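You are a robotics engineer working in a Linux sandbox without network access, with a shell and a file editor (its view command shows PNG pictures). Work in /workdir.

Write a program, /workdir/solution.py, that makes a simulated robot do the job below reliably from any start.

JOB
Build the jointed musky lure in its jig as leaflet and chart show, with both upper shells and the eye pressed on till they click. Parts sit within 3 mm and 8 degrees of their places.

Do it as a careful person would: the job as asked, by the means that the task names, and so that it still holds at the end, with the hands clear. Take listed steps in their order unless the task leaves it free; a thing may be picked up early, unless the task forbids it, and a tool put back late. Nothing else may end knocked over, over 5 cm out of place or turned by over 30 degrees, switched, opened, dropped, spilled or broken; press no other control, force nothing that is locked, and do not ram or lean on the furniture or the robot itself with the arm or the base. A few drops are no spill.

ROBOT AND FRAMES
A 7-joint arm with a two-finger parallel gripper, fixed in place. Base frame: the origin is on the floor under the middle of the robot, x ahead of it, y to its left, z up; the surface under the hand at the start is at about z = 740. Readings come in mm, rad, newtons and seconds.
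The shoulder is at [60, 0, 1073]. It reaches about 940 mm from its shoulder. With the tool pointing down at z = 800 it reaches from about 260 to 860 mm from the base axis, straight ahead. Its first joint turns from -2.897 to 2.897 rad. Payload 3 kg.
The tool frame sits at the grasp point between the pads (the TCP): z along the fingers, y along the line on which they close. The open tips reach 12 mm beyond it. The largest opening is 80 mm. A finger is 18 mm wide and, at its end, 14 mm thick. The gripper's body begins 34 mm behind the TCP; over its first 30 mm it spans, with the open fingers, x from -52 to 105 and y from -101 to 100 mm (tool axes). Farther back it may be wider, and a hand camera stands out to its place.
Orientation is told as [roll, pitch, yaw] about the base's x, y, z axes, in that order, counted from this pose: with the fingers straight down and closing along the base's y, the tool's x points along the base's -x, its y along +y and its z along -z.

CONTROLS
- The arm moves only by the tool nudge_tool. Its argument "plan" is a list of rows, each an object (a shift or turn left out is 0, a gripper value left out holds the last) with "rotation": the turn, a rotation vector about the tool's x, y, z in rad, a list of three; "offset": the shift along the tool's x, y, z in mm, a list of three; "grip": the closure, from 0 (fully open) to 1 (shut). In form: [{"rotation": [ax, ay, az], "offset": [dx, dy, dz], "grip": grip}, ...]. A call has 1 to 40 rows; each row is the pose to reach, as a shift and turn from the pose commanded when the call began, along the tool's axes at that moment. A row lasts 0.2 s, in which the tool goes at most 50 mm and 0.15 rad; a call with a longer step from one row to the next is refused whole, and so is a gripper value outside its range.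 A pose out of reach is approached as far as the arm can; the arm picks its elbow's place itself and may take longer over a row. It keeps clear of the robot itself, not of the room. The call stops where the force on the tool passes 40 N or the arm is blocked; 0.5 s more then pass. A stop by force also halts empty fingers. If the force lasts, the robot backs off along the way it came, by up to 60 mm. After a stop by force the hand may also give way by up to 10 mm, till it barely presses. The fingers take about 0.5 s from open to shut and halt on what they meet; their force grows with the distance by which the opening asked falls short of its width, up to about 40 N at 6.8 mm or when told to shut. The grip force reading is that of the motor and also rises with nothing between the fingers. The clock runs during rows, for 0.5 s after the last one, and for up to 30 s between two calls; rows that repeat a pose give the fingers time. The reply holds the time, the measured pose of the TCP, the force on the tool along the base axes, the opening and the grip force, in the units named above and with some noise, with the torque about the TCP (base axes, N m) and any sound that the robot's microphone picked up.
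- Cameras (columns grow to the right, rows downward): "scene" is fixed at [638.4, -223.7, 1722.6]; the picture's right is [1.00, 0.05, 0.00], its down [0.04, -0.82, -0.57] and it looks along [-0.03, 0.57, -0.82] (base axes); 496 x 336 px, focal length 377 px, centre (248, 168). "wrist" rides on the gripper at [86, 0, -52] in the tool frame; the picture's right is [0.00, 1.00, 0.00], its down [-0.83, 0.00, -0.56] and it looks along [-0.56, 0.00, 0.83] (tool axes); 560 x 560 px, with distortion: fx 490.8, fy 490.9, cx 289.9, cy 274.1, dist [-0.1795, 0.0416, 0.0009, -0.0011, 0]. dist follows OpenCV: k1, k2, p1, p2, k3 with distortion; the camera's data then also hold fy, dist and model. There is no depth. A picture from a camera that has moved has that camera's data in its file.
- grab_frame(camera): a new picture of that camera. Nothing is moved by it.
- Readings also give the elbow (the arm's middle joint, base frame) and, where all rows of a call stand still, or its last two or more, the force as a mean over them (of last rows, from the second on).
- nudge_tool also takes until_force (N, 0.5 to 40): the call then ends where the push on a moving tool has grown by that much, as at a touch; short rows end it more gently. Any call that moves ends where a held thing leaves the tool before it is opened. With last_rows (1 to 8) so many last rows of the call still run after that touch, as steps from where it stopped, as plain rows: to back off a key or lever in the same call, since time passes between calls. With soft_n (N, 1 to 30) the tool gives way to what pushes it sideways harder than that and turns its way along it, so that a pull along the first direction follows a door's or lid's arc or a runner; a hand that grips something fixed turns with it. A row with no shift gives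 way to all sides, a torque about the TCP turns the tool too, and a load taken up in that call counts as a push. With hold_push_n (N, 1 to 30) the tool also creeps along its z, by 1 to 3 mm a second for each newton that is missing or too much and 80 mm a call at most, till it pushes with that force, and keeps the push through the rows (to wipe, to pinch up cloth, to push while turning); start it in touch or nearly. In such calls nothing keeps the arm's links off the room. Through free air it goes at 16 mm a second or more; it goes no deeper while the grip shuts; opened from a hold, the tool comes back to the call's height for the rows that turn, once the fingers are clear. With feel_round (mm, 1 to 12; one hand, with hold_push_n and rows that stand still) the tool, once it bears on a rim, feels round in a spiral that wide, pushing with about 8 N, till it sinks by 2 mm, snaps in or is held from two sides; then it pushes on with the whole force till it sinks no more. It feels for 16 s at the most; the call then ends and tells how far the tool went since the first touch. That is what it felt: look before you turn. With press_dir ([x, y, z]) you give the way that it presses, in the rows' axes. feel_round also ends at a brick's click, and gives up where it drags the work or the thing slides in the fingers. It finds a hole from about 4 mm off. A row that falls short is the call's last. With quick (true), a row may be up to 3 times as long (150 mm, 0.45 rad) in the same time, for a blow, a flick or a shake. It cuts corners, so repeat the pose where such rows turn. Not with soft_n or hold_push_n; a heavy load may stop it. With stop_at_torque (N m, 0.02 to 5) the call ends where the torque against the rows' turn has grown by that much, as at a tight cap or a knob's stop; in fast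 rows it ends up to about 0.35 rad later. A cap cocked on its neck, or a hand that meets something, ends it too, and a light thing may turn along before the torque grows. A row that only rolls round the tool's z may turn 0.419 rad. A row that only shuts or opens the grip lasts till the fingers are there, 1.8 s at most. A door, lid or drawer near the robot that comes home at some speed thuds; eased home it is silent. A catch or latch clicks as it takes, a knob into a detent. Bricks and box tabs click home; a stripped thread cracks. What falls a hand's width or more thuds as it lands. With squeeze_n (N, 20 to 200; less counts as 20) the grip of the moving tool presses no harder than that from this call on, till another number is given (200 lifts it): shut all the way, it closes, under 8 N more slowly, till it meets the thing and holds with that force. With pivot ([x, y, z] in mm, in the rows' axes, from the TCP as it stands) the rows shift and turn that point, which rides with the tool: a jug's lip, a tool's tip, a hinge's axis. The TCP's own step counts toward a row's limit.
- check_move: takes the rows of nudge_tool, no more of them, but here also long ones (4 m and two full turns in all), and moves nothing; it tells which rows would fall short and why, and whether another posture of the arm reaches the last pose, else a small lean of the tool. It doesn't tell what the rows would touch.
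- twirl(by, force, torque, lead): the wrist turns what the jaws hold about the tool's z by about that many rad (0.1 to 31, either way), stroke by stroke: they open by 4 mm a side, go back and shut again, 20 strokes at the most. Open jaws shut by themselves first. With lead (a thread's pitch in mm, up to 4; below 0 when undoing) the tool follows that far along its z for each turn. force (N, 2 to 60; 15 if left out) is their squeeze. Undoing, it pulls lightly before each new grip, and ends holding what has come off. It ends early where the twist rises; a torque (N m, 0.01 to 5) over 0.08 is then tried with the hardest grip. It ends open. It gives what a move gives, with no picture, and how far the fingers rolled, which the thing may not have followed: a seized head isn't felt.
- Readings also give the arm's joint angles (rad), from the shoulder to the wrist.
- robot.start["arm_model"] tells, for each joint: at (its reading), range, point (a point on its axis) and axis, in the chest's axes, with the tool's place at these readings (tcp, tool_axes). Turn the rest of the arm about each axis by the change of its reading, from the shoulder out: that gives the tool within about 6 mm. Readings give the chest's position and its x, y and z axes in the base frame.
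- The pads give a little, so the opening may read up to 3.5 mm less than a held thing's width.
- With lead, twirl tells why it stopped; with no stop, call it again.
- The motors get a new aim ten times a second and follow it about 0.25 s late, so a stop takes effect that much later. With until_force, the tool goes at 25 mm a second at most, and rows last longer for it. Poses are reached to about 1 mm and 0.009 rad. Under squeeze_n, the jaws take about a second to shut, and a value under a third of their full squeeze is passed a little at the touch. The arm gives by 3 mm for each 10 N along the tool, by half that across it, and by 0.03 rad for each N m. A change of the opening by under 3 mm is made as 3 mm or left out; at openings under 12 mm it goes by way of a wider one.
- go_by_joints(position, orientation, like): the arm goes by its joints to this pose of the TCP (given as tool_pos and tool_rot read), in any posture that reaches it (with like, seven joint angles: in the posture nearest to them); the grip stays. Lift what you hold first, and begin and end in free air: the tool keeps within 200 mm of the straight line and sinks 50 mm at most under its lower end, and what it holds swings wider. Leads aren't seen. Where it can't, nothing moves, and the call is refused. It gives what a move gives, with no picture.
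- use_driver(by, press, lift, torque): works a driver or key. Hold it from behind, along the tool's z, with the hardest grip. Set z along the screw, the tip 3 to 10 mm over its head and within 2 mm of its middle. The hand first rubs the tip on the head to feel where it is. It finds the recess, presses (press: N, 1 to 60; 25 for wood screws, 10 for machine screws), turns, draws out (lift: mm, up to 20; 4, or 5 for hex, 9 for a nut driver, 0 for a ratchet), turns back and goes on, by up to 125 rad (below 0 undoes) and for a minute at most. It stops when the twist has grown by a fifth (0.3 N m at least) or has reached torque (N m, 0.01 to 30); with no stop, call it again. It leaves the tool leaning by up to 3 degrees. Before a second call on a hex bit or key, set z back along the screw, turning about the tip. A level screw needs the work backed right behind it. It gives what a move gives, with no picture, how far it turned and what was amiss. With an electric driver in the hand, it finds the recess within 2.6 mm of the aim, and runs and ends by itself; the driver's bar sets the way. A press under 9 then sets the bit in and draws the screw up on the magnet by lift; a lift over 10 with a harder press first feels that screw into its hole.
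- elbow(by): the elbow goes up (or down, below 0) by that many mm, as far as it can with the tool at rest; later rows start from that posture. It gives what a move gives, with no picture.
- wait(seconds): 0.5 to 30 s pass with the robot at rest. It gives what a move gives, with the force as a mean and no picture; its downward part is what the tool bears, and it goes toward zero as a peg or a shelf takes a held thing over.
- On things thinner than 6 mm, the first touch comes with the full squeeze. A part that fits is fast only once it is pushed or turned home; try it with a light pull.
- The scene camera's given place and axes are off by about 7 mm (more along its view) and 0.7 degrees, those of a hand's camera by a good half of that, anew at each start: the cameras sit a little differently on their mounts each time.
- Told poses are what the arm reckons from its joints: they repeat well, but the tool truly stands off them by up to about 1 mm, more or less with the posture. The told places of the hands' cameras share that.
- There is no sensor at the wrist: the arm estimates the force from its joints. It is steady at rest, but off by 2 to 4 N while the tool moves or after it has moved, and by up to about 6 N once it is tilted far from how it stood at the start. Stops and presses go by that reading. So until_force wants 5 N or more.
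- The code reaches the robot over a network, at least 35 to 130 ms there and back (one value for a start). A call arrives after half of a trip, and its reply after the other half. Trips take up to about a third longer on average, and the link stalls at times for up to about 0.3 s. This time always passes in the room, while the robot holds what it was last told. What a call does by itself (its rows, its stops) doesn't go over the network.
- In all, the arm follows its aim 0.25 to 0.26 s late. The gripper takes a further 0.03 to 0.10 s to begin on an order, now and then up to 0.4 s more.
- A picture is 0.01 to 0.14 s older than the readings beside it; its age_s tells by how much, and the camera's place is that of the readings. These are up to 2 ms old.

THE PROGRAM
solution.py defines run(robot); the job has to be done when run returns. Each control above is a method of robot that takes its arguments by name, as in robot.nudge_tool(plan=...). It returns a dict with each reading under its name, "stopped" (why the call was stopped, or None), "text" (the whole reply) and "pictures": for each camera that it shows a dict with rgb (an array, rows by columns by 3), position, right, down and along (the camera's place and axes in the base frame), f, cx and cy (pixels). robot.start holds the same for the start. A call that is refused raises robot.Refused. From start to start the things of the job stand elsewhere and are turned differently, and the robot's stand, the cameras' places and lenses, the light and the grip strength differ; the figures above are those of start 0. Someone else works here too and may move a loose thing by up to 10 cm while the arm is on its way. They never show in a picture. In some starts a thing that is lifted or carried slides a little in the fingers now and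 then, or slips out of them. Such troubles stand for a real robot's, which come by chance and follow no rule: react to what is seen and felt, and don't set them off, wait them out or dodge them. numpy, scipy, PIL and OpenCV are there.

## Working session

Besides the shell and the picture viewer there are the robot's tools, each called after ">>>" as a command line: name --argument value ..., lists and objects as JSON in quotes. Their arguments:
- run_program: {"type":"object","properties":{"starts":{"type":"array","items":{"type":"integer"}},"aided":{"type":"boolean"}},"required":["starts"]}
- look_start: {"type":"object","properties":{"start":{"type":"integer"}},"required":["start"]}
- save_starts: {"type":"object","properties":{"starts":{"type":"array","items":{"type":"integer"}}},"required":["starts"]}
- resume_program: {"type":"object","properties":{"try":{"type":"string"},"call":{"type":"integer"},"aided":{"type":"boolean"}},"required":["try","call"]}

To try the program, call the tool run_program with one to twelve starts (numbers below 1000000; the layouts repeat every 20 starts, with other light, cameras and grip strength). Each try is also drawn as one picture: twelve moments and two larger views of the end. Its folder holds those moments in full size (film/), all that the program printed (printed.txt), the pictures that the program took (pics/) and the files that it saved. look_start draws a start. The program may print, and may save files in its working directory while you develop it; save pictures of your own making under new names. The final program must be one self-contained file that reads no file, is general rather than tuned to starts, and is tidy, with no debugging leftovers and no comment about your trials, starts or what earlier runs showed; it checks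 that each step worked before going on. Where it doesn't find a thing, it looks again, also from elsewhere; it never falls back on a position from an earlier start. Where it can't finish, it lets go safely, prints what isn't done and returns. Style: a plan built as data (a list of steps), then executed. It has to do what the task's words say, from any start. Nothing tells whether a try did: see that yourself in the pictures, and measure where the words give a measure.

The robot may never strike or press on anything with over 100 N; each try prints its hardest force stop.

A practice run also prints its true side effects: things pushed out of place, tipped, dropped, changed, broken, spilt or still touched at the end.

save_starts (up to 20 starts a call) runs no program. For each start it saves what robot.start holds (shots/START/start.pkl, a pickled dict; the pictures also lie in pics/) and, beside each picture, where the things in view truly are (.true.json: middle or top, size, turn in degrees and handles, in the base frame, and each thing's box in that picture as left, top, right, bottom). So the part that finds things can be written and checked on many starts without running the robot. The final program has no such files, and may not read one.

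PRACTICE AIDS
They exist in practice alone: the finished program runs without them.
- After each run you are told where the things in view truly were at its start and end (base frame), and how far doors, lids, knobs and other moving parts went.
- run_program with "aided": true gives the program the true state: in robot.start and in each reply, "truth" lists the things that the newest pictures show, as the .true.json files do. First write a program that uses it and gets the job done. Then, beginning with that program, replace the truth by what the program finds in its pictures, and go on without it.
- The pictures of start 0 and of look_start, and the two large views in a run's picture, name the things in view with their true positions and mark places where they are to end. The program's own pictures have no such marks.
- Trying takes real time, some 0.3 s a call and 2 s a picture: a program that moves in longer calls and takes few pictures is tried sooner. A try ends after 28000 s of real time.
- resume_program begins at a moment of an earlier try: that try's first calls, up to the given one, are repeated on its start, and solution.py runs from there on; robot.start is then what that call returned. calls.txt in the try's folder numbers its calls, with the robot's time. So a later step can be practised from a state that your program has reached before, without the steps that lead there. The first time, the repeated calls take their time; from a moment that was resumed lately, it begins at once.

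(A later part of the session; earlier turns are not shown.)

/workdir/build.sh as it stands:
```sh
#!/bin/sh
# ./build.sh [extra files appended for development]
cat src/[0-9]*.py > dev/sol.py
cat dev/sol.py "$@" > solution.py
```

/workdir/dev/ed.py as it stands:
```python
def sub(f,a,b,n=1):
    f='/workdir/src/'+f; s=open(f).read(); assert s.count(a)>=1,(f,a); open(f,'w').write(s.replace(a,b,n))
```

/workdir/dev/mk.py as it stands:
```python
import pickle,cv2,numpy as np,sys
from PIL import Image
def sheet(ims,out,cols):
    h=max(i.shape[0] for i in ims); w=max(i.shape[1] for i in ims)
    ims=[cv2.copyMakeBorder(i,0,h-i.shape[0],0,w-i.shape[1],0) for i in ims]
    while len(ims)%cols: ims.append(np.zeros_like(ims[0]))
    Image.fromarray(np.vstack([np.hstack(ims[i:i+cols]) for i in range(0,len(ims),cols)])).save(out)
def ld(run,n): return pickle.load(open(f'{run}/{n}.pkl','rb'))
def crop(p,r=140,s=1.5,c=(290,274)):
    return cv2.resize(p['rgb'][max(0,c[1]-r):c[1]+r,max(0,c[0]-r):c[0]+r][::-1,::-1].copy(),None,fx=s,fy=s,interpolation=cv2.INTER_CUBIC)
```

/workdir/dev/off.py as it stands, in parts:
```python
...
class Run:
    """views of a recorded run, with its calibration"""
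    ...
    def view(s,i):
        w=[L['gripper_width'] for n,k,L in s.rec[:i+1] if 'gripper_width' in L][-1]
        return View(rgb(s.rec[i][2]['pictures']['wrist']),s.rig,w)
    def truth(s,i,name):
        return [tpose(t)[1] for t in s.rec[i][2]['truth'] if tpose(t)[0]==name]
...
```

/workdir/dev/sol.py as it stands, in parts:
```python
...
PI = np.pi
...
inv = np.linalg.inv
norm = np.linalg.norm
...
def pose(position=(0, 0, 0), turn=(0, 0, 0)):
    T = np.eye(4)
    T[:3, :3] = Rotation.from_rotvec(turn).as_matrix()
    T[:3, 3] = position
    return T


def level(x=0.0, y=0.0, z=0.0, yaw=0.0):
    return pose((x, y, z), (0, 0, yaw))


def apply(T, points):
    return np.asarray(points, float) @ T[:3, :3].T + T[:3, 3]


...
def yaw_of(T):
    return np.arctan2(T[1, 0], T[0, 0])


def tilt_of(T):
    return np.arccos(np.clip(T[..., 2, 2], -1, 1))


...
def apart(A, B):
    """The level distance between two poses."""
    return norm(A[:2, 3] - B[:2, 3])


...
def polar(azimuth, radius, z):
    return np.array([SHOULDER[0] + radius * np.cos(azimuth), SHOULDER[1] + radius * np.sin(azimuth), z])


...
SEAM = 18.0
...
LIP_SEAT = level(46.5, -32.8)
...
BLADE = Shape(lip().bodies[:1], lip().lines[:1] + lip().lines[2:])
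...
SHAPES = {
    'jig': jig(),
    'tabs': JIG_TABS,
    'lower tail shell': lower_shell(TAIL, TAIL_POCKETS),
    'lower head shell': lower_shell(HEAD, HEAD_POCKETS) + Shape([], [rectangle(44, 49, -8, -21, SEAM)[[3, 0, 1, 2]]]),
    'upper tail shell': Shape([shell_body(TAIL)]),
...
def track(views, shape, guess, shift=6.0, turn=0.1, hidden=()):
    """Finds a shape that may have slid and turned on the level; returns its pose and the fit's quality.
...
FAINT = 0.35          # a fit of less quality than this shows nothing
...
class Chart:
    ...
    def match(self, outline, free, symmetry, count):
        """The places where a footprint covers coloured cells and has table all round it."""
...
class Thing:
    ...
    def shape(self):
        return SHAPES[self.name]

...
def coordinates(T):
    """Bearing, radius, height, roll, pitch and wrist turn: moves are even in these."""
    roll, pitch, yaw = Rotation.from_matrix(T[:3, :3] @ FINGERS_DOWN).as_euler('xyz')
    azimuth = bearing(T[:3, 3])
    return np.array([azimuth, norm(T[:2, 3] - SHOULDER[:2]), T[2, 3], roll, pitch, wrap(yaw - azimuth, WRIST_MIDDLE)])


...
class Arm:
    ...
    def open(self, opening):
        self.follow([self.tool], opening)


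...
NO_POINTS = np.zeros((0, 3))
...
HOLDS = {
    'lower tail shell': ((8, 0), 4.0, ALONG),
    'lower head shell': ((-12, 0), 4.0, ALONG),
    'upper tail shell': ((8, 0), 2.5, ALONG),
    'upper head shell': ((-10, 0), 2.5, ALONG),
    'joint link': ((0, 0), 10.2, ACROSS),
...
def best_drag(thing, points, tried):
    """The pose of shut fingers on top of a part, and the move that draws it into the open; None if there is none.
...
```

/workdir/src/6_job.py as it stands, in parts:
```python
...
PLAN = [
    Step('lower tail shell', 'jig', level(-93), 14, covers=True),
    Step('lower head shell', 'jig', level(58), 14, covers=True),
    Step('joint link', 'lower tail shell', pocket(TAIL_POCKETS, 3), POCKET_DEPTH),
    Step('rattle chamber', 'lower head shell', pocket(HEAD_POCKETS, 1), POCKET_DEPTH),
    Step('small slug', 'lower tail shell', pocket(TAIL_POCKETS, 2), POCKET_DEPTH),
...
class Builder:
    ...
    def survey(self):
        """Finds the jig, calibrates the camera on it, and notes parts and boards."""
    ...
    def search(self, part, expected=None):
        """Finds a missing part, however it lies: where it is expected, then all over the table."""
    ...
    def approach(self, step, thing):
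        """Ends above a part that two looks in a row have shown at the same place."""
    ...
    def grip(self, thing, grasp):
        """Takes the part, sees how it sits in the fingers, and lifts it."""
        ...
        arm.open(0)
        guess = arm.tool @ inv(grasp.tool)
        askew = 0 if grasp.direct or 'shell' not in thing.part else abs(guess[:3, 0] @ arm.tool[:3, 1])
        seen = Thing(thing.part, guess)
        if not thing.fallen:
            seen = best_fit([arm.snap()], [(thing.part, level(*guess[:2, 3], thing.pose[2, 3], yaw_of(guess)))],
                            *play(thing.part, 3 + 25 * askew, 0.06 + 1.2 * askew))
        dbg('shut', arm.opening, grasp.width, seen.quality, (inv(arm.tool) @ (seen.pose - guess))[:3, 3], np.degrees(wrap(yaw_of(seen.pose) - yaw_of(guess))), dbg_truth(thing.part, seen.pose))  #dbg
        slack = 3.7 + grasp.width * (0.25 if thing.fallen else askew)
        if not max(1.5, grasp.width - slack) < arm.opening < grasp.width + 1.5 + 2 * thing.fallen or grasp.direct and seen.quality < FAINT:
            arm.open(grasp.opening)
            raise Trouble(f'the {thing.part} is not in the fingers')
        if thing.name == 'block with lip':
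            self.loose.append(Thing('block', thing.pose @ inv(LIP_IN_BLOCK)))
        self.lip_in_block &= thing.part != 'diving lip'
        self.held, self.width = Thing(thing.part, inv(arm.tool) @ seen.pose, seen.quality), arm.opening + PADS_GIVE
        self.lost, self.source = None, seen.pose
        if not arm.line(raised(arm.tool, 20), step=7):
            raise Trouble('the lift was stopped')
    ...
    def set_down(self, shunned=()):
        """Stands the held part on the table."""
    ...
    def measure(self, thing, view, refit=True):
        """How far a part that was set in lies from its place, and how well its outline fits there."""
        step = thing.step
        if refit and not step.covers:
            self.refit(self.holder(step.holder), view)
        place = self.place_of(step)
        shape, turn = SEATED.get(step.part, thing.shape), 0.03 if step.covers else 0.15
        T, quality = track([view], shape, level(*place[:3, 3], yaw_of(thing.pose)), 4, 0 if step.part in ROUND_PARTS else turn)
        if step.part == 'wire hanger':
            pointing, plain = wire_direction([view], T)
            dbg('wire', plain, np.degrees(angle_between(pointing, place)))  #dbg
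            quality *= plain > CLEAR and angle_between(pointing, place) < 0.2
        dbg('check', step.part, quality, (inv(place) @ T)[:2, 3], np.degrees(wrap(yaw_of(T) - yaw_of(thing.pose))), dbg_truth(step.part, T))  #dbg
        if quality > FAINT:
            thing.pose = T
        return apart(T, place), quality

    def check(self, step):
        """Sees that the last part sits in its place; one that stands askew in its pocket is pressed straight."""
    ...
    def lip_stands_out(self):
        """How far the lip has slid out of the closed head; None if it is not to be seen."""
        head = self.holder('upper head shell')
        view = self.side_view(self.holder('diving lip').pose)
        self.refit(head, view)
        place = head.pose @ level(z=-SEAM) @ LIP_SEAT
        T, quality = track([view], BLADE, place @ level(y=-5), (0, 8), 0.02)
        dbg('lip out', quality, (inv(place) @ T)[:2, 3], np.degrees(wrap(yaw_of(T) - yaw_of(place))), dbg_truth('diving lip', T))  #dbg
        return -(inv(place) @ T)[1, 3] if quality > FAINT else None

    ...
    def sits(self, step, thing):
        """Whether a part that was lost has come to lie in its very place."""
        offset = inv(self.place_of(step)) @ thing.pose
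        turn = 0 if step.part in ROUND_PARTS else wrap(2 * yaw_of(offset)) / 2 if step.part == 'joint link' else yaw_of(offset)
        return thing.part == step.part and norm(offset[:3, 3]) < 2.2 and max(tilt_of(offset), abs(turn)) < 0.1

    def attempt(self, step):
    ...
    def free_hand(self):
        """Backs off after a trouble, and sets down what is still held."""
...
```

```bash
cd /workdir/dev; cat > t72.py <<'E'
from off import *
import glob,re
rows=[]
for d in sorted(glob.glob('/workdir/runs/02[1-3]_*')):
    r=Run(d.split('/')[-1])
    for l in open(d+'/log.txt'):
        m=re.match(r'\[(\d+) \d+s\] lip out',l)
        if m:
            i=int(m[1]); v=r.view(i); H=r.truth(i,'upper head shell')[0]; Lp=r.truth(i,'diving lip')
            H2,_=track([v],SHAPES['upper head shell'],level(*H[:2,3],770,yaw_of(H)),3,0.015)
            place=H2@level(z=-SEAM)@LIP_SEAT; true=-(inv(level(*H[:2,3],752,yaw_of(H))@LIP_SEAT)@Lp[0])[1,3]
            o=[]
            for sh,tu in (((0,8),0.02),((1.5,8),0.09)):
                T,q=track([v],BLADE,place@level(y=-5),sh,tu); o+=[q,-(inv(place)@T)[1,3]-true]
            rows.append([int(d[-2:]),i,true]+o)
a=np.array(rows); np.set_printoptions(suppress=True,precision=2)
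print(len(a),'old q min/mean',a[:,3].min().round(2),a[:,3].mean().round(2),'err',a[:,4].mean().round(2),a[:,4].std().round(2),'new',a[:,5].min().round(2),a[:,5].mean().round(2),a[:,6].mean().round(2),a[:,6].std().round(2))
print(a[(abs(a[:,6])>1.3)|(abs(a[:,4])>1.3)|(a[:,3]<.5)])
E
python3 t72.py
```

```text
48 old q min/mean 0.19 0.59 err -0.68 1.14 new 0.65 0.71 -0.34 0.51
[[ 65.   252.     0.43   0.24  -3.61   0.65  -1.  ]
 [ 69.   277.     2.56   0.43  -0.7    0.72  -0.73]
 [ 69.   283.    -0.27   0.44  -0.26   0.71  -0.2 ]
 [ 70.   270.     0.43   0.19  -2.69   0.74   0.74]
 [ 71.   237.     1.85   0.45   0.6    0.72   0.69]
 [ 71.   243.    -0.98   0.46   0.22   0.73   0.36]
 [ 72.   370.    10.46   0.33  -0.57   0.67  -0.51]
 [ 72.   376.     1.26   0.49  -0.76   0.72  -0.85]
 [ 72.   394.     1.26   0.31  -5.64   0.72   0.21]
 [ 76.   241.     3.26   0.66  -1.41   0.71  -1.26]
 [ 79.   284.     0.43   0.32  -4.03   0.71  -0.99]]
```

```bash
cd /workdir/dev; python3 - <<'E'
from ed import sub
sub('6_job.py','place @ level(y=-5), (0, 8), 0.02)','place @ level(y=-5), (1.5, 8), 0.09)')
sub('6_job.py','''        if quality > FAINT:
            thing.pose = T
        return apart(T, place), quality
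''','''        if quality > FAINT:
            thing.pose = T
        sideways = 0.6 if step.part == 'diving lip' else 1   # the lip may lean in its slot
        return norm((inv(place) @ T)[:2, 3] * (sideways, 1)), quality
''')
sub('6_job.py','''        return thing.part == step.part and norm(offset[:3, 3]) < 2.2 and max(tilt_of(offset), abs(turn)) < 0.1
''','''        shift = norm(apply(offset, thing.shape.middle) - thing.shape.middle)
        lean = 0.15 if step.part == 'diving lip' else 0.1
        return thing.part == step.part and shift < 2.4 and tilt_of(offset) < lean and abs(turn) < 0.1
''')
sub('6_job.py','''        slack = 3.7 + grasp.width * (0.25 if thing.fallen else askew)
        if not max(1.5, grasp.width - slack) < arm.opening < grasp.width + 1.5 + 2 * thing.fallen or grasp.direct and seen.quality < FAINT:
''','''        if thing.part == 'diving lip' and seen.quality < FAINT:   # nothing else is as thin, so the opening tells
            seen = Thing(thing.part, guess)
        slack = 3.7 + grasp.width * (0.25 if thing.fallen else askew)
        right_width = max(1.5, grasp.width - slack) < arm.opening < grasp.width + 1.5 + 2 * thing.fallen
        if not right_width or grasp.direct and seen.quality < FAINT:
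''')
E
cat > exp8.py <<'E'


# ---- development only: fetches the upper tail shell, and nothing else
def dev_run(robot):
    b = Builder(robot); b.survey(); step = PLAN[11]
    b.built.append(Thing('lower tail shell', b.built[0].pose @ level(-93)))
    for k in range(5):
        try:
            thing = b.search(b.lost.part, b.lost.pose) if b.lost else None; b.lost = None
            thing, grasp = b.approach(step, thing); b.grip(thing, grasp); b.set_down()
            print('taken at try', k, thing.pose[:2, 3].round(), grasp.direct); break
        except Trouble as t:
            print(t); b.free_hand()
E
cd ..; ./build.sh dev/dbg.py dev/exp8.py
```

```text
(no output)
```

>>> run_program --starts '[17,37,77,97]' --aided true

```text
start 17: the program ran to its end; ended at 102 s after 48 calls; force stops 0; side effects: none; picture: runs/024_start17/film.png
truly, at the start (base frame, mm): lower head shell middle [314.0, 569.0, 749.0], turned -45.0 degrees; lower tail shell middle [453.0, 613.0, 749.0], turned -74.0 degrees; wire hanger middle [541.0, 650.0, 748.0], turned -12.0 degrees; wire hanger middle [268.0, 787.0, 748.0], turned 134.0 degrees; wire hanger middle [205.0, 469.0, 748.0], turned -59.0 degrees; wire hanger middle [389.0, 711.0, 748.0], turned 116.0 degrees; joint link middle [311.0, 340.0, 748.0], turned 92.0 degrees; large ballast slug middle [421.0, 316.0, 748.0], turned -122.0 degrees; small ballast slug middle [522.0, 276.0, 748.0], turned -4.0 degrees; rattle chamber middle [605.0, 526.0, 748.0], turned 123.0 degrees; diving lip middle [749.0, 359.0, 763.0], turned -26.0 degrees; upper head shell middle [754.0, -32.0, 751.0], turned 131.0 degrees; upper tail shell middle [936.0, 125.0, 749.0], turned 118.0 degrees; glass eye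 middle [464.0, 231.0, 745.0], turned 143.0 degrees; slotted block middle [747.0, 355.0, 747.0], turned -26.0 degrees
truly, at the end (base frame, mm): lower head shell middle [314.0, 569.0, 749.0], turned -45.0 degrees; lower tail shell middle [453.0, 613.0, 749.0], turned -74.0 degrees; wire hanger middle [541.0, 650.0, 748.0], turned -12.0 degrees; wire hanger middle [268.0, 787.0, 748.0], turned 134.0 degrees; wire hanger middle [205.0, 469.0, 748.0], turned -59.0 degrees; wire hanger middle [389.0, 711.0, 748.0], turned 116.0 degrees; joint link middle [311.0, 340.0, 748.0], turned 92.0 degrees; large ballast slug middle [421.0, 316.0, 748.0], turned -122.0 degrees; small ballast slug middle [522.0, 276.0, 748.0], turned -4.0 degrees; rattle chamber middle [605.0, 526.0, 748.0], turned 123.0 degrees; diving lip middle [749.0, 359.0, 763.0], turned -26.0 degrees; upper head shell middle [754.0, -32.0, 751.0], turned 131.0 degrees; upper tail shell middle [765.0, 153.0, 749.0], turned -50.0 degrees; glass eye middle [464.0, 231.0, 745.0], turned 143.0 degrees; slotted block middle [747.0, 355.0, 747.0], turned -26.0 degrees; lure chart middle [963.0, 372.0, 873.0], turned -49.0 degrees
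there was no room to take the upper tail shell
taken at try 1 [875. 110.] False

start 37: the program ran to its end; ended at 99 s after 48 calls; force stops 0; side effects: none; picture: runs/024_start37/film.png
truly, at the start (base frame, mm): lower head shell middle [315.0, 569.0, 749.0], turned -45.0 degrees; lower tail shell middle [454.0, 613.0, 749.0], turned -74.0 degrees; wire hanger middle [206.0, 469.0, 748.0], turned -59.0 degrees; wire hanger middle [389.0, 711.0, 748.0], turned 116.0 degrees; joint link middle [312.0, 339.0, 748.0], turned 92.0 degrees; large ballast slug middle [421.0, 316.0, 748.0], turned -122.0 degrees; small ballast slug middle [522.0, 276.0, 748.0], turned -4.0 degrees; rattle chamber middle [606.0, 526.0, 748.0], turned 123.0 degrees; diving lip middle [749.0, 359.0, 763.0], turned -26.0 degrees; upper head shell middle [754.0, -32.0, 751.0], turned 131.0 degrees; upper tail shell middle [936.0, 124.0, 749.0], turned 118.0 degrees; glass eye middle [464.0, 231.0, 745.0], turned 143.0 degrees
truly, at the end (base frame, mm): lower head shell middle [315.0, 569.0, 749.0], turned -45.0 degrees; lower tail shell middle [454.0, 613.0, 749.0], turned -74.0 degrees; upper head shell middle [754.0, -32.0, 751.0], turned 131.0 degrees; upper tail shell middle [765.0, 144.0, 749.0], turned -62.0 degrees; lure chart middle [963.0, 372.0, 873.0], turned -49.0 degrees
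there was no room to take the upper tail shell
taken at try 1 [864. 105.] False

start 77: the program ran to its end; ended at 150 s after 78 calls; force stops 0; side effects: none; picture: runs/024_start77/film.png
truly, at the start (base frame, mm): lower head shell middle [314.0, 569.0, 749.0], turned -45.0 degrees; lower tail shell middle [453.0, 613.0, 749.0], turned -74.0 degrees; wire hanger middle [541.0, 650.0, 748.0], turned -12.0 degrees; wire hanger middle [268.0, 787.0, 748.0], turned 134.0 degrees; wire hanger middle [205.0, 469.0, 748.0], turned -59.0 degrees; wire hanger middle [389.0, 711.0, 748.0], turned 116.0 degrees; joint link middle [311.0, 340.0, 748.0], turned 92.0 degrees; large ballast slug middle [421.0, 316.0, 748.0], turned -122.0 degrees; small ballast slug middle [522.0, 276.0, 748.0], turned -4.0 degrees; rattle chamber middle [605.0, 526.0, 748.0], turned 123.0 degrees; diving lip middle [749.0, 359.0, 763.0], turned -26.0 degrees; upper head shell middle [754.0, -32.0, 751.0], turned 131.0 degrees; upper tail shell middle [936.0, 125.0, 749.0], turned 118.0 degrees; glass eye middle [464.0, 231.0, 745.0], turned 143.0 degrees; slotted block middle [747.0, 355.0, 747.0], turned -26.0 degrees
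truly, at the end (base frame, mm): lower head shell middle [314.0, 569.0, 749.0], turned -45.0 degrees; lower tail shell middle [453.0, 613.0, 749.0], turned -74.0 degrees; wire hanger middle [541.0, 650.0, 748.0], turned -12.0 degrees; wire hanger middle [268.0, 787.0, 748.0], turned 134.0 degrees; wire hanger middle [205.0, 469.0, 748.0], turned -59.0 degrees; wire hanger middle [389.0, 711.0, 748.0], turned 116.0 degrees; joint link middle [311.0, 340.0, 748.0], turned 92.0 degrees; large ballast slug middle [421.0, 316.0, 748.0], turned -122.0 degrees; rattle chamber middle [605.0, 526.0, 748.0], turned 123.0 degrees; diving lip middle [749.0, 359.0, 763.0], turned -26.0 degrees; upper head shell middle [754.0, -32.0, 751.0], turned 131.0 degrees; upper tail shell middle [768.0, 127.0, 749.0], turned -63.0 degrees; slotted block middle [747.0, 355.0, 747.0], turned -26.0 degrees; lure chart middle [963.0, 372.0, 873.0], turned -49.0 degrees
there was no room to take the upper tail shell
taken at try 1 [869. 107.] False

start 97: the program ran to its end; ended at 103 s after 48 calls; force stops 0; side effects: none; picture: runs/024_start97/film.png
truly, at the start (base frame, mm): lower head shell middle [315.0, 569.0, 749.0], turned -45.0 degrees; lower tail shell middle [454.0, 613.0, 749.0], turned -74.0 degrees; wire hanger middle [206.0, 469.0, 748.0], turned -59.0 degrees; wire hanger middle [389.0, 711.0, 748.0], turned 116.0 degrees; joint link middle [312.0, 339.0, 748.0], turned 92.0 degrees; large ballast slug middle [421.0, 316.0, 748.0], turned -122.0 degrees; small ballast slug middle [522.0, 276.0, 748.0], turned -4.0 degrees; rattle chamber middle [606.0, 526.0, 748.0], turned 123.0 degrees; diving lip middle [749.0, 359.0, 763.0], turned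 -26.0 degrees; upper head shell middle [754.0, -32.0, 751.0], turned 131.0 degrees; upper tail shell middle [936.0, 124.0, 749.0], turned 118.0 degrees; glass eye middle [464.0, 231.0, 745.0], turned 143.0 degrees
truly, at the end (base frame, mm): lower tail shell middle [454.0, 613.0, 749.0], turned -74.0 degrees; upper head shell middle [754.0, -32.0, 751.0], turned 131.0 degrees; upper tail shell middle [765.0, 150.0, 749.0], turned -62.0 degrees; lure chart middle [963.0, 372.0, 873.0], turned -49.0 degrees
there was no room to take the upper tail shell
taken at try 1 [864. 106.] False
```

```bash
cd /workdir; ./build.sh dev/dbg.py; cd dev; python3 - <<'E'
from off import *
for name in HOLDS:
    out=[]
    for T in (level(700,300,740,1), level(*polar(0.5,880,740),2), pose((700,300,748),(PI/2,0,0)), pose((700,300,758),(PI,0,0))):
        p=best_drag(Thing(name,T),NO_POINTS,[])
        out.append(p and (round(apart(p[0],T)),round(p[0][2,3]),round(np.degrees(coordinates(p[0])[4]))))
    print(name,out)
E
```

```text
lower tail shell [(4, 772, 20), (9, 773, 40), (13, 780, 20), (4, 772, 20)]
lower head shell [(4, 772, 20), (9, 773, 40), (13, 789, 20), (4, 772, 20)]
upper tail shell [(4, 772, 20), (1, 773, 40), (13, 780, 20), (4, 772, 20)]
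upper head shell [(4, 772, 20), (9, 773, 40), (13, 789, 20), (4, 772, 20)]
joint link [(23, 770, 20), (19, 771, 40), (24, 768, 20), (21, 772, 20)]
wire hanger [(4, 770, 20), (1, 771, 40), (12, 768, 20), (4, 772, 20)]
rattle chamber [(4, 770, 20), (1, 771, 40), (12, 771, 20), (4, 772, 20)]
small slug [(4, 770, 20), (1, 771, 40), (12, 770, 20), (4, 772, 20)]
large slug [(4, 770, 20), (1, 771, 40), (12, 772, 20), (4, 772, 20)]
glass eye [(4, 765, 20), (1, 766, 40), (10, 770, 20), (4, 772, 20)]
diving lip [(11, 790, 20), (7, 791, 40), (22, 771, 20), (4, 772, 20)]
```

>>> run_program --starts '[80,81,82,83,84,85,86,117]' --aided true

```text
start 80: the program ran to its end; ended at 432 s after 275 calls; force stops 0; side effects: none; picture: runs/025_start80/film.png
truly, at the start (base frame, mm): lower head shell middle [226.0, 548.0, 749.0], turned 112.0 degrees; lower tail shell middle [282.0, 738.0, 749.0], turned -143.0 degrees; wire hanger middle [426.0, 308.0, 748.0], turned -179.0 degrees; wire hanger middle [462.0, 592.0, 748.0], turned 138.0 degrees; wire hanger middle [440.0, 723.0, 748.0], turned -25.0 degrees; wire hanger middle [321.0, 469.0, 748.0], turned -102.0 degrees; joint link middle [399.0, 369.0, 748.0], turned 31.0 degrees; large ballast slug middle [804.0, 342.0, 748.0], turned -142.0 degrees; small ballast slug middle [565.0, 251.0, 748.0], turned 121.0 degrees; rattle chamber middle [571.0, 518.0, 748.0], turned -151.0 degrees; diving lip middle [731.0, 365.0, 763.0], turned -62.0 degrees; upper head shell middle [897.0, 124.0, 751.0], turned -146.0 degrees; upper tail shell middle [744.0, 210.0, 749.0], turned 29.0 degrees; glass eye middle [693.0, 294.0, 745.0], turned 48.0 degrees
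truly, at the end (base frame, mm): lower head shell middle [568.0, 387.0, 761.0], turned -45.0 degrees; lower tail shell middle [461.0, 494.0, 761.0], turned -44.0 degrees; wire hanger middle [442.0, 489.0, 769.0], turned -133.0 degrees; wire hanger middle [562.0, 360.0, 769.0], turned -136.0 degrees; wire hanger middle [626.0, 328.0, 769.0], turned -46.0 degrees; wire hanger middle [426.0, 526.0, 769.0], turned 137.0 degrees; joint link middle [502.0, 454.0, 769.0], turned -45.0 degrees; diving lip middle [577.0, 331.0, 770.0], turned -45.0 degrees; upper head shell middle [568.0, 387.0, 781.0], turned -46.0 degrees; upper tail shell middle [461.0, 494.0, 779.0], turned -44.0 degrees; glass eye middle [604.0, 350.0, 793.0], turned -13.0 degrees; slotted block middle [727.0, 363.0, 747.0], turned -62.0 degrees; lure chart middle [913.0, 440.0, 873.0], turned -43.0 degrees; leaflet middle [612.0, 807.0, 873.0], turned -43.0 degrees
Trying again: the upper tail shell is not in the fingers.
The lure is built.

start 81: the program ran to its end; ended at 460 s after 282 calls; force stops 0; side effects: none; picture: runs/025_start81/film.png
truly, at the start (base frame, mm): lower head shell middle [229.0, 395.0, 749.0], turned 66.0 degrees; lower tail shell middle [374.0, 712.0, 749.0], turned 136.0 degrees; wire hanger middle [297.0, 603.0, 748.0], turned -66.0 degrees; wire hanger middle [312.0, 790.0, 748.0], turned 10.0 degrees; wire hanger middle [121.0, 716.0, 748.0], turned -102.0 degrees; wire hanger middle [509.0, 585.0, 748.0], turned -65.0 degrees; joint link middle [549.0, 608.0, 748.0], turned -39.0 degrees; large ballast slug middle [666.0, 227.0, 748.0], turned 22.0 degrees; small ballast slug middle [729.0, 295.0, 748.0], turned 23.0 degrees; rattle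 chamber middle [392.0, 384.0, 748.0], turned 5.0 degrees; diving lip middle [610.0, 526.0, 763.0], turned -77.0 degrees; upper head shell middle [407.0, 205.0, 751.0], turned 157.0 degrees; upper tail shell middle [797.0, 336.0, 749.0], turned 101.0 degrees; glass eye middle [576.0, 242.0, 745.0], turned -61.0 degrees
truly, at the end (base frame, mm): lower head shell middle [533.0, 422.0, 761.0], turned -45.0 degrees; lower tail shell middle [426.0, 529.0, 761.0], turned -44.0 degrees; wire hanger middle [405.0, 524.0, 769.0], turned -135.0 degrees; wire hanger middle [591.0, 363.0, 769.0], turned -45.0 degrees; wire hanger middle [390.0, 562.0, 769.0], turned 136.0 degrees; wire hanger middle [529.0, 394.0, 769.0], turned -130.0 degrees; joint link middle [467.0, 488.0, 769.0], turned -46.0 degrees; diving lip middle [541.0, 365.0, 770.0], turned -45.0 degrees; upper head shell middle [533.0, 422.0, 781.0], turned -45.0 degrees; upper tail shell middle [426.0, 529.0, 779.0], turned -44.0 degrees; glass eye middle [569.0, 385.0, 793.0], turned -62.0 degrees; slotted block middle [606.0, 525.0, 747.0], turned -77.0 degrees; leaflet middle [534.0, 855.0, 873.0], turned -45.0 degrees; lure chart middle [881.0, 541.0, 873.0], turned -40.0 degrees
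Trying again: the part has slipped from the fingers.
The lure is built.

start 82: the program ran to its end; ended at 414 s after 262 calls; force stops 0; side effects: none; picture: runs/025_start82/film.png
truly, at the start (base frame, mm): lower head shell middle [218.0, 577.0, 749.0], turned 30.0 degrees; lower tail shell middle [364.0, 820.0, 749.0], turned 119.0 degrees; wire hanger middle [441.0, 395.0, 748.0], turned 9.0 degrees; wire hanger middle [314.0, 394.0, 748.0], turned -173.0 degrees; joint link middle [733.0, 451.0, 748.0], turned -30.0 degrees; large ballast slug middle [640.0, 272.0, 748.0], turned 42.0 degrees; small ballast slug middle [469.0, 326.0, 748.0], turned 15.0 degrees; rattle chamber middle [615.0, 530.0, 748.0], turned -50.0 degrees; diving lip middle [691.0, 512.0, 763.0], turned -61.0 degrees; upper head shell middle [727.0, 195.0, 751.0], turned -124.0 degrees; upper tail shell middle [518.0, 236.0, 749.0], turned 68.0 degrees; glass eye middle [737.0, 88.0, 745.0], turned 68.0 degrees
truly, at the end (base frame, mm): lower head shell middle [533.0, 423.0, 761.0], turned -45.0 degrees; lower tail shell middle [426.0, 530.0, 761.0], turned -45.0 degrees; wire hanger middle [528.0, 395.0, 769.0], turned -132.0 degrees; wire hanger middle [405.0, 525.0, 769.0], turned -135.0 degrees; wire hanger middle [391.0, 562.0, 769.0], turned 136.0 degrees; wire hanger middle [591.0, 365.0, 769.0], turned -46.0 degrees; joint link middle [467.0, 489.0, 769.0], turned -46.0 degrees; diving lip middle [542.0, 367.0, 770.0], turned -44.0 degrees; upper head shell middle [533.0, 423.0, 781.0], turned -45.0 degrees; upper tail shell middle [426.0, 530.0, 779.0], turned -44.0 degrees; glass eye middle [569.0, 386.0, 793.0], turned 97.0 degrees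; slotted block middle [686.0, 510.0, 747.0], turned -61.0 degrees; lure chart middle [886.0, 536.0, 873.0], turned -48.0 degrees
Trying again: the lower tail shell is not where it was.
The lure is built.

start 83: the program ran to its end; ended at 569 s after 343 calls; force stops 0; side effects: none; picture: runs/025_start83/film.png
truly, at the start (base frame, mm): lower head shell middle [307.0, 426.0, 749.0], turned -15.0 degrees; lower tail shell middle [230.0, 650.0, 749.0], turned -150.0 degrees; wire hanger middle [334.0, 623.0, 748.0], turned -42.0 degrees; wire hanger middle [585.0, 506.0, 748.0], turned 41.0 degrees; wire hanger middle [362.0, 822.0, 748.0], turned 75.0 degrees; wire hanger middle [341.0, 735.0, 748.0], turned -70.0 degrees; joint link middle [299.0, 794.0, 748.0], turned -116.0 degrees; large ballast slug middle [425.0, 288.0, 748.0], turned -20.0 degrees; small ballast slug middle [607.0, 137.0, 748.0], turned 3.0 degrees; rattle chamber middle [629.0, 460.0, 748.0], turned -27.0 degrees; diving lip middle [719.0, 433.0, 763.0], turned -17.0 degrees; upper head shell middle [829.0, 259.0, 751.0], turned -56.0 degrees; upper tail shell middle [725.0, 176.0, 749.0], turned -56.0 degrees; glass eye middle [504.0, 306.0, 745.0], turned 158.0 degrees; slotted block middle [718.0, 428.0, 747.0], turned -17.0 degrees
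truly, at the end (base frame, mm): lower head shell middle [568.0, 387.0, 761.0], turned -45.0 degrees; lower tail shell middle [461.0, 494.0, 761.0], turned -45.0 degrees; wire hanger middle [426.0, 527.0, 769.0], turned 136.0 degrees; wire hanger middle [441.0, 490.0, 769.0], turned -134.0 degrees; wire hanger middle [626.0, 330.0, 769.0], turned -44.0 degrees; wire hanger middle [563.0, 360.0, 769.0], turned -135.0 degrees; joint link middle [502.0, 454.0, 769.0], turned 134.0 degrees; diving lip middle [577.0, 331.0, 770.0], turned -43.0 degrees; upper head shell middle [568.0, 387.0, 781.0], turned -45.0 degrees; upper tail shell middle [461.0, 494.0, 779.0], turned -45.0 degrees; glass eye middle [605.0, 351.0, 793.0], turned -156.0 degrees; slotted block middle [718.0, 428.0, 747.0], turned -17.0 degrees; lure chart middle [912.0, 492.0, 873.0], turned -51.0 degrees; leaflet middle [576.0, 832.0, 873.0], turned -46.0 degrees
Trying again: the lower head shell is not where it was.
Trying again: the upper head shell is not where it was.
The lure is built.

start 84: the program ran to its end; ended at 371 s after 236 calls; force stops 0; side effects: none; picture: runs/025_start84/film.png
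truly, at the start (base frame, mm): lower head shell middle [229.0, 414.0, 749.0], turned -29.0 degrees; lower tail shell middle [396.0, 672.0, 749.0], turned 18.0 degrees; wire hanger middle [376.0, 391.0, 748.0], turned 119.0 degrees; wire hanger middle [477.0, 612.0, 748.0], turned -112.0 degrees; joint link middle [294.0, 697.0, 748.0], turned 156.0 degrees; large ballast slug middle [579.0, 577.0, 748.0], turned -93.0 degrees; small ballast slug middle [702.0, 306.0, 748.0], turned -56.0 degrees; rattle chamber middle [757.0, 383.0, 748.0], turned 31.0 degrees; diving lip middle [718.0, 456.0, 763.0], turned -33.0 degrees; upper head shell middle [690.0, 207.0, 751.0], turned 126.0 degrees; upper tail shell middle [662.0, 98.0, 749.0], turned 122.0 degrees; glass eye middle [761.0, 245.0, 745.0], turned 25.0 degrees
truly, at the end (base frame, mm): lower head shell middle [568.0, 388.0, 761.0], turned -45.0 degrees; lower tail shell middle [460.0, 494.0, 761.0], turned -44.0 degrees; wire hanger middle [563.0, 360.0, 769.0], turned -135.0 degrees; wire hanger middle [441.0, 489.0, 769.0], turned -133.0 degrees; wire hanger middle [426.0, 526.0, 769.0], turned 137.0 degrees; wire hanger middle [626.0, 330.0, 769.0], turned -45.0 degrees; joint link middle [501.0, 453.0, 769.0], turned 135.0 degrees; diving lip middle [577.0, 331.0, 770.0], turned -45.0 degrees; upper head shell middle [568.0, 388.0, 781.0], turned -44.0 degrees; upper tail shell middle [460.0, 494.0, 779.0], turned -44.0 degrees; glass eye middle [605.0, 351.0, 793.0], turned 41.0 degrees; slotted block middle [716.0, 452.0, 747.0], turned -33.0 degrees; leaflet middle [573.0, 812.0, 873.0], turned -41.0 degrees; lure chart middle [905.0, 498.0, 873.0], turned -45.0 degrees
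The lure is built.

start 85: the program ran to its end; ended at 427 s after 279 calls; force stops 2, the hardest at 46 N; side effects: none; picture: runs/025_start85/film.png
truly, at the start (base frame, mm): lower head shell middle [313.0, 383.0, 749.0], turned -105.0 degrees; lower tail shell middle [237.0, 660.0, 749.0], turned -69.0 degrees; wire hanger middle [92.0, 787.0, 748.0], turned -57.0 degrees; wire hanger middle [124.0, 681.0, 748.0], turned -135.0 degrees; wire hanger middle [126.0, 810.0, 748.0], turned -56.0 degrees; joint link middle [156.0, 554.0, 748.0], turned -70.0 degrees; large ballast slug middle [518.0, 159.0, 748.0], turned -105.0 degrees; small ballast slug middle [479.0, 264.0, 748.0], turned -132.0 degrees; rattle chamber middle [456.0, 356.0, 748.0], turned -133.0 degrees; diving lip middle [624.0, 467.0, 763.0], turned -43.0 degrees; upper head shell middle [836.0, 272.0, 751.0], turned -31.0 degrees; upper tail shell middle [507.0, 601.0, 749.0], turned 111.0 degrees; glass eye middle [587.0, 565.0, 745.0], turned -131.0 degrees
truly, at the end (base frame, mm): lower head shell middle [498.0, 457.0, 761.0], turned -45.0 degrees; lower tail shell middle [391.0, 564.0, 761.0], turned -44.0 degrees; wire hanger middle [371.0, 560.0, 769.0], turned -133.0 degrees; wire hanger middle [356.0, 597.0, 769.0], turned 137.0 degrees; wire hanger middle [493.0, 430.0, 769.0], turned -135.0 degrees; wire hanger middle [557.0, 399.0, 769.0], turned -46.0 degrees; joint link middle [432.0, 524.0, 769.0], turned 134.0 degrees; diving lip middle [507.0, 402.0, 770.0], turned -45.0 degrees; upper head shell middle [498.0, 457.0, 781.0], turned -45.0 degrees; upper tail shell middle [391.0, 564.0, 779.0], turned -44.0 degrees; glass eye middle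 [535.0, 421.0, 793.0], turned -113.0 degrees; slotted block middle [621.0, 464.0, 747.0], turned -43.0 degrees; leaflet middle [471.0, 894.0, 873.0], turned -39.0 degrees; lure chart middle [857.0, 581.0, 873.0], turned -35.0 degrees
Trying again: the lower head shell is not in the fingers.
The lure is built.

start 86: the program ran to its end; ended at 590 s after 343 calls; force stops 0; side effects: none; picture: runs/025_start86/film.png
truly, at the start (base frame, mm): lower head shell middle [218.0, 437.0, 749.0], turned 104.0 degrees; lower tail shell middle [226.0, 645.0, 749.0], turned 108.0 degrees; wire hanger middle [304.0, 681.0, 748.0], turned 12.0 degrees; wire hanger middle [296.0, 503.0, 748.0], turned 138.0 degrees; wire hanger middle [406.0, 660.0, 748.0], turned -27.0 degrees; wire hanger middle [336.0, 786.0, 748.0], turned -72.0 degrees; joint link middle [526.0, 619.0, 748.0], turned -118.0 degrees; large ballast slug middle [745.0, 281.0, 748.0], turned 101.0 degrees; small ballast slug middle [489.0, 580.0, 748.0], turned -149.0 degrees; rattle chamber middle [730.0, 323.0, 748.0], turned 45.0 degrees; diving lip middle [659.0, 466.0, 763.0], turned -75.0 degrees; upper head shell middle [565.0, 111.0, 751.0], turned 174.0 degrees; upper tail shell middle [773.0, 80.0, 749.0], turned 31.0 degrees; glass eye middle [838.0, 174.0, 745.0], turned -87.0 degrees
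truly, at the end (base frame, mm): lower head shell middle [532.0, 423.0, 761.0], turned -45.0 degrees; lower tail shell middle [426.0, 530.0, 761.0], turned -45.0 degrees; wire hanger middle [527.0, 395.0, 769.0], turned -132.0 degrees; wire hanger middle [406.0, 525.0, 769.0], turned -135.0 degrees; wire hanger middle [391.0, 563.0, 769.0], turned 135.0 degrees; wire hanger middle [591.0, 365.0, 769.0], turned -45.0 degrees; joint link middle [466.0, 489.0, 769.0], turned -45.0 degrees; diving lip middle [542.0, 367.0, 770.0], turned -45.0 degrees; upper head shell middle [532.0, 423.0, 781.0], turned -45.0 degrees; upper tail shell middle [426.0, 530.0, 779.0], turned -45.0 degrees; glass eye middle [569.0, 386.0, 793.0], turned -28.0 degrees; slotted block middle [654.0, 465.0, 747.0], turned -75.0 degrees; leaflet middle [537.0, 831.0, 873.0], turned -49.0 degrees; lure chart middle [894.0, 512.0, 873.0], turned -33.0 degrees
Trying again: the part has slipped from the fingers.
Trying again: the lower head shell is not where it was.
Trying again: the part has slipped from the fingers.
Trying again: the wire hanger has slid in the fingers.
The lure is built.

start 117: the program ran to its end; ended at 534 s after 316 calls; force stops 0; side effects: none; picture: runs/025_start117/film.png
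truly, at the start (base frame, mm): lower head shell middle [315.0, 569.0, 749.0], turned -45.0 degrees; lower tail shell middle [454.0, 613.0, 749.0], turned -74.0 degrees; wire hanger middle [268.0, 786.0, 748.0], turned 134.0 degrees; wire hanger middle [206.0, 469.0, 748.0], turned -59.0 degrees; wire hanger middle [389.0, 711.0, 748.0], turned 116.0 degrees; joint link middle [312.0, 339.0, 748.0], turned 92.0 degrees; large ballast slug middle [421.0, 316.0, 748.0], turned -122.0 degrees; diving lip middle [749.0, 359.0, 763.0], turned -26.0 degrees; upper head shell middle [754.0, -32.0, 751.0], turned 131.0 degrees; upper tail shell middle [936.0, 124.0, 749.0], turned 118.0 degrees
truly, at the end (base frame, mm): lower head shell middle [603.0, 352.0, 761.0], turned -45.0 degrees; lower tail shell middle [496.0, 459.0, 761.0], turned -44.0 degrees; wire hanger middle [662.0, 294.0, 769.0], turned -45.0 degrees; wire hanger middle [476.0, 454.0, 769.0], turned -132.0 degrees; wire hanger middle [461.0, 491.0, 769.0], turned 137.0 degrees; wire hanger middle [599.0, 325.0, 769.0], turned -134.0 degrees; joint link middle [537.0, 418.0, 769.0], turned -47.0 degrees; diving lip middle [613.0, 296.0, 770.0], turned -44.0 degrees; upper head shell middle [603.0, 352.0, 781.0], turned -44.0 degrees; upper tail shell middle [496.0, 459.0, 779.0], turned -44.0 degrees; glass eye middle [640.0, 316.0, 793.0], turned 144.0 degrees; slotted block middle [747.0, 354.0, 747.0], turned -26.0 degrees; leaflet middle [654.0, 757.0, 873.0], turned -37.0 degrees; lure chart middle [963.0, 372.0, 873.0], turned -49.0 degrees
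Trying again: the lower tail shell is not where it was.
Trying again: the part has slipped from the fingers.
Trying again: there was no room to take the upper tail shell.
The lure is built.
```

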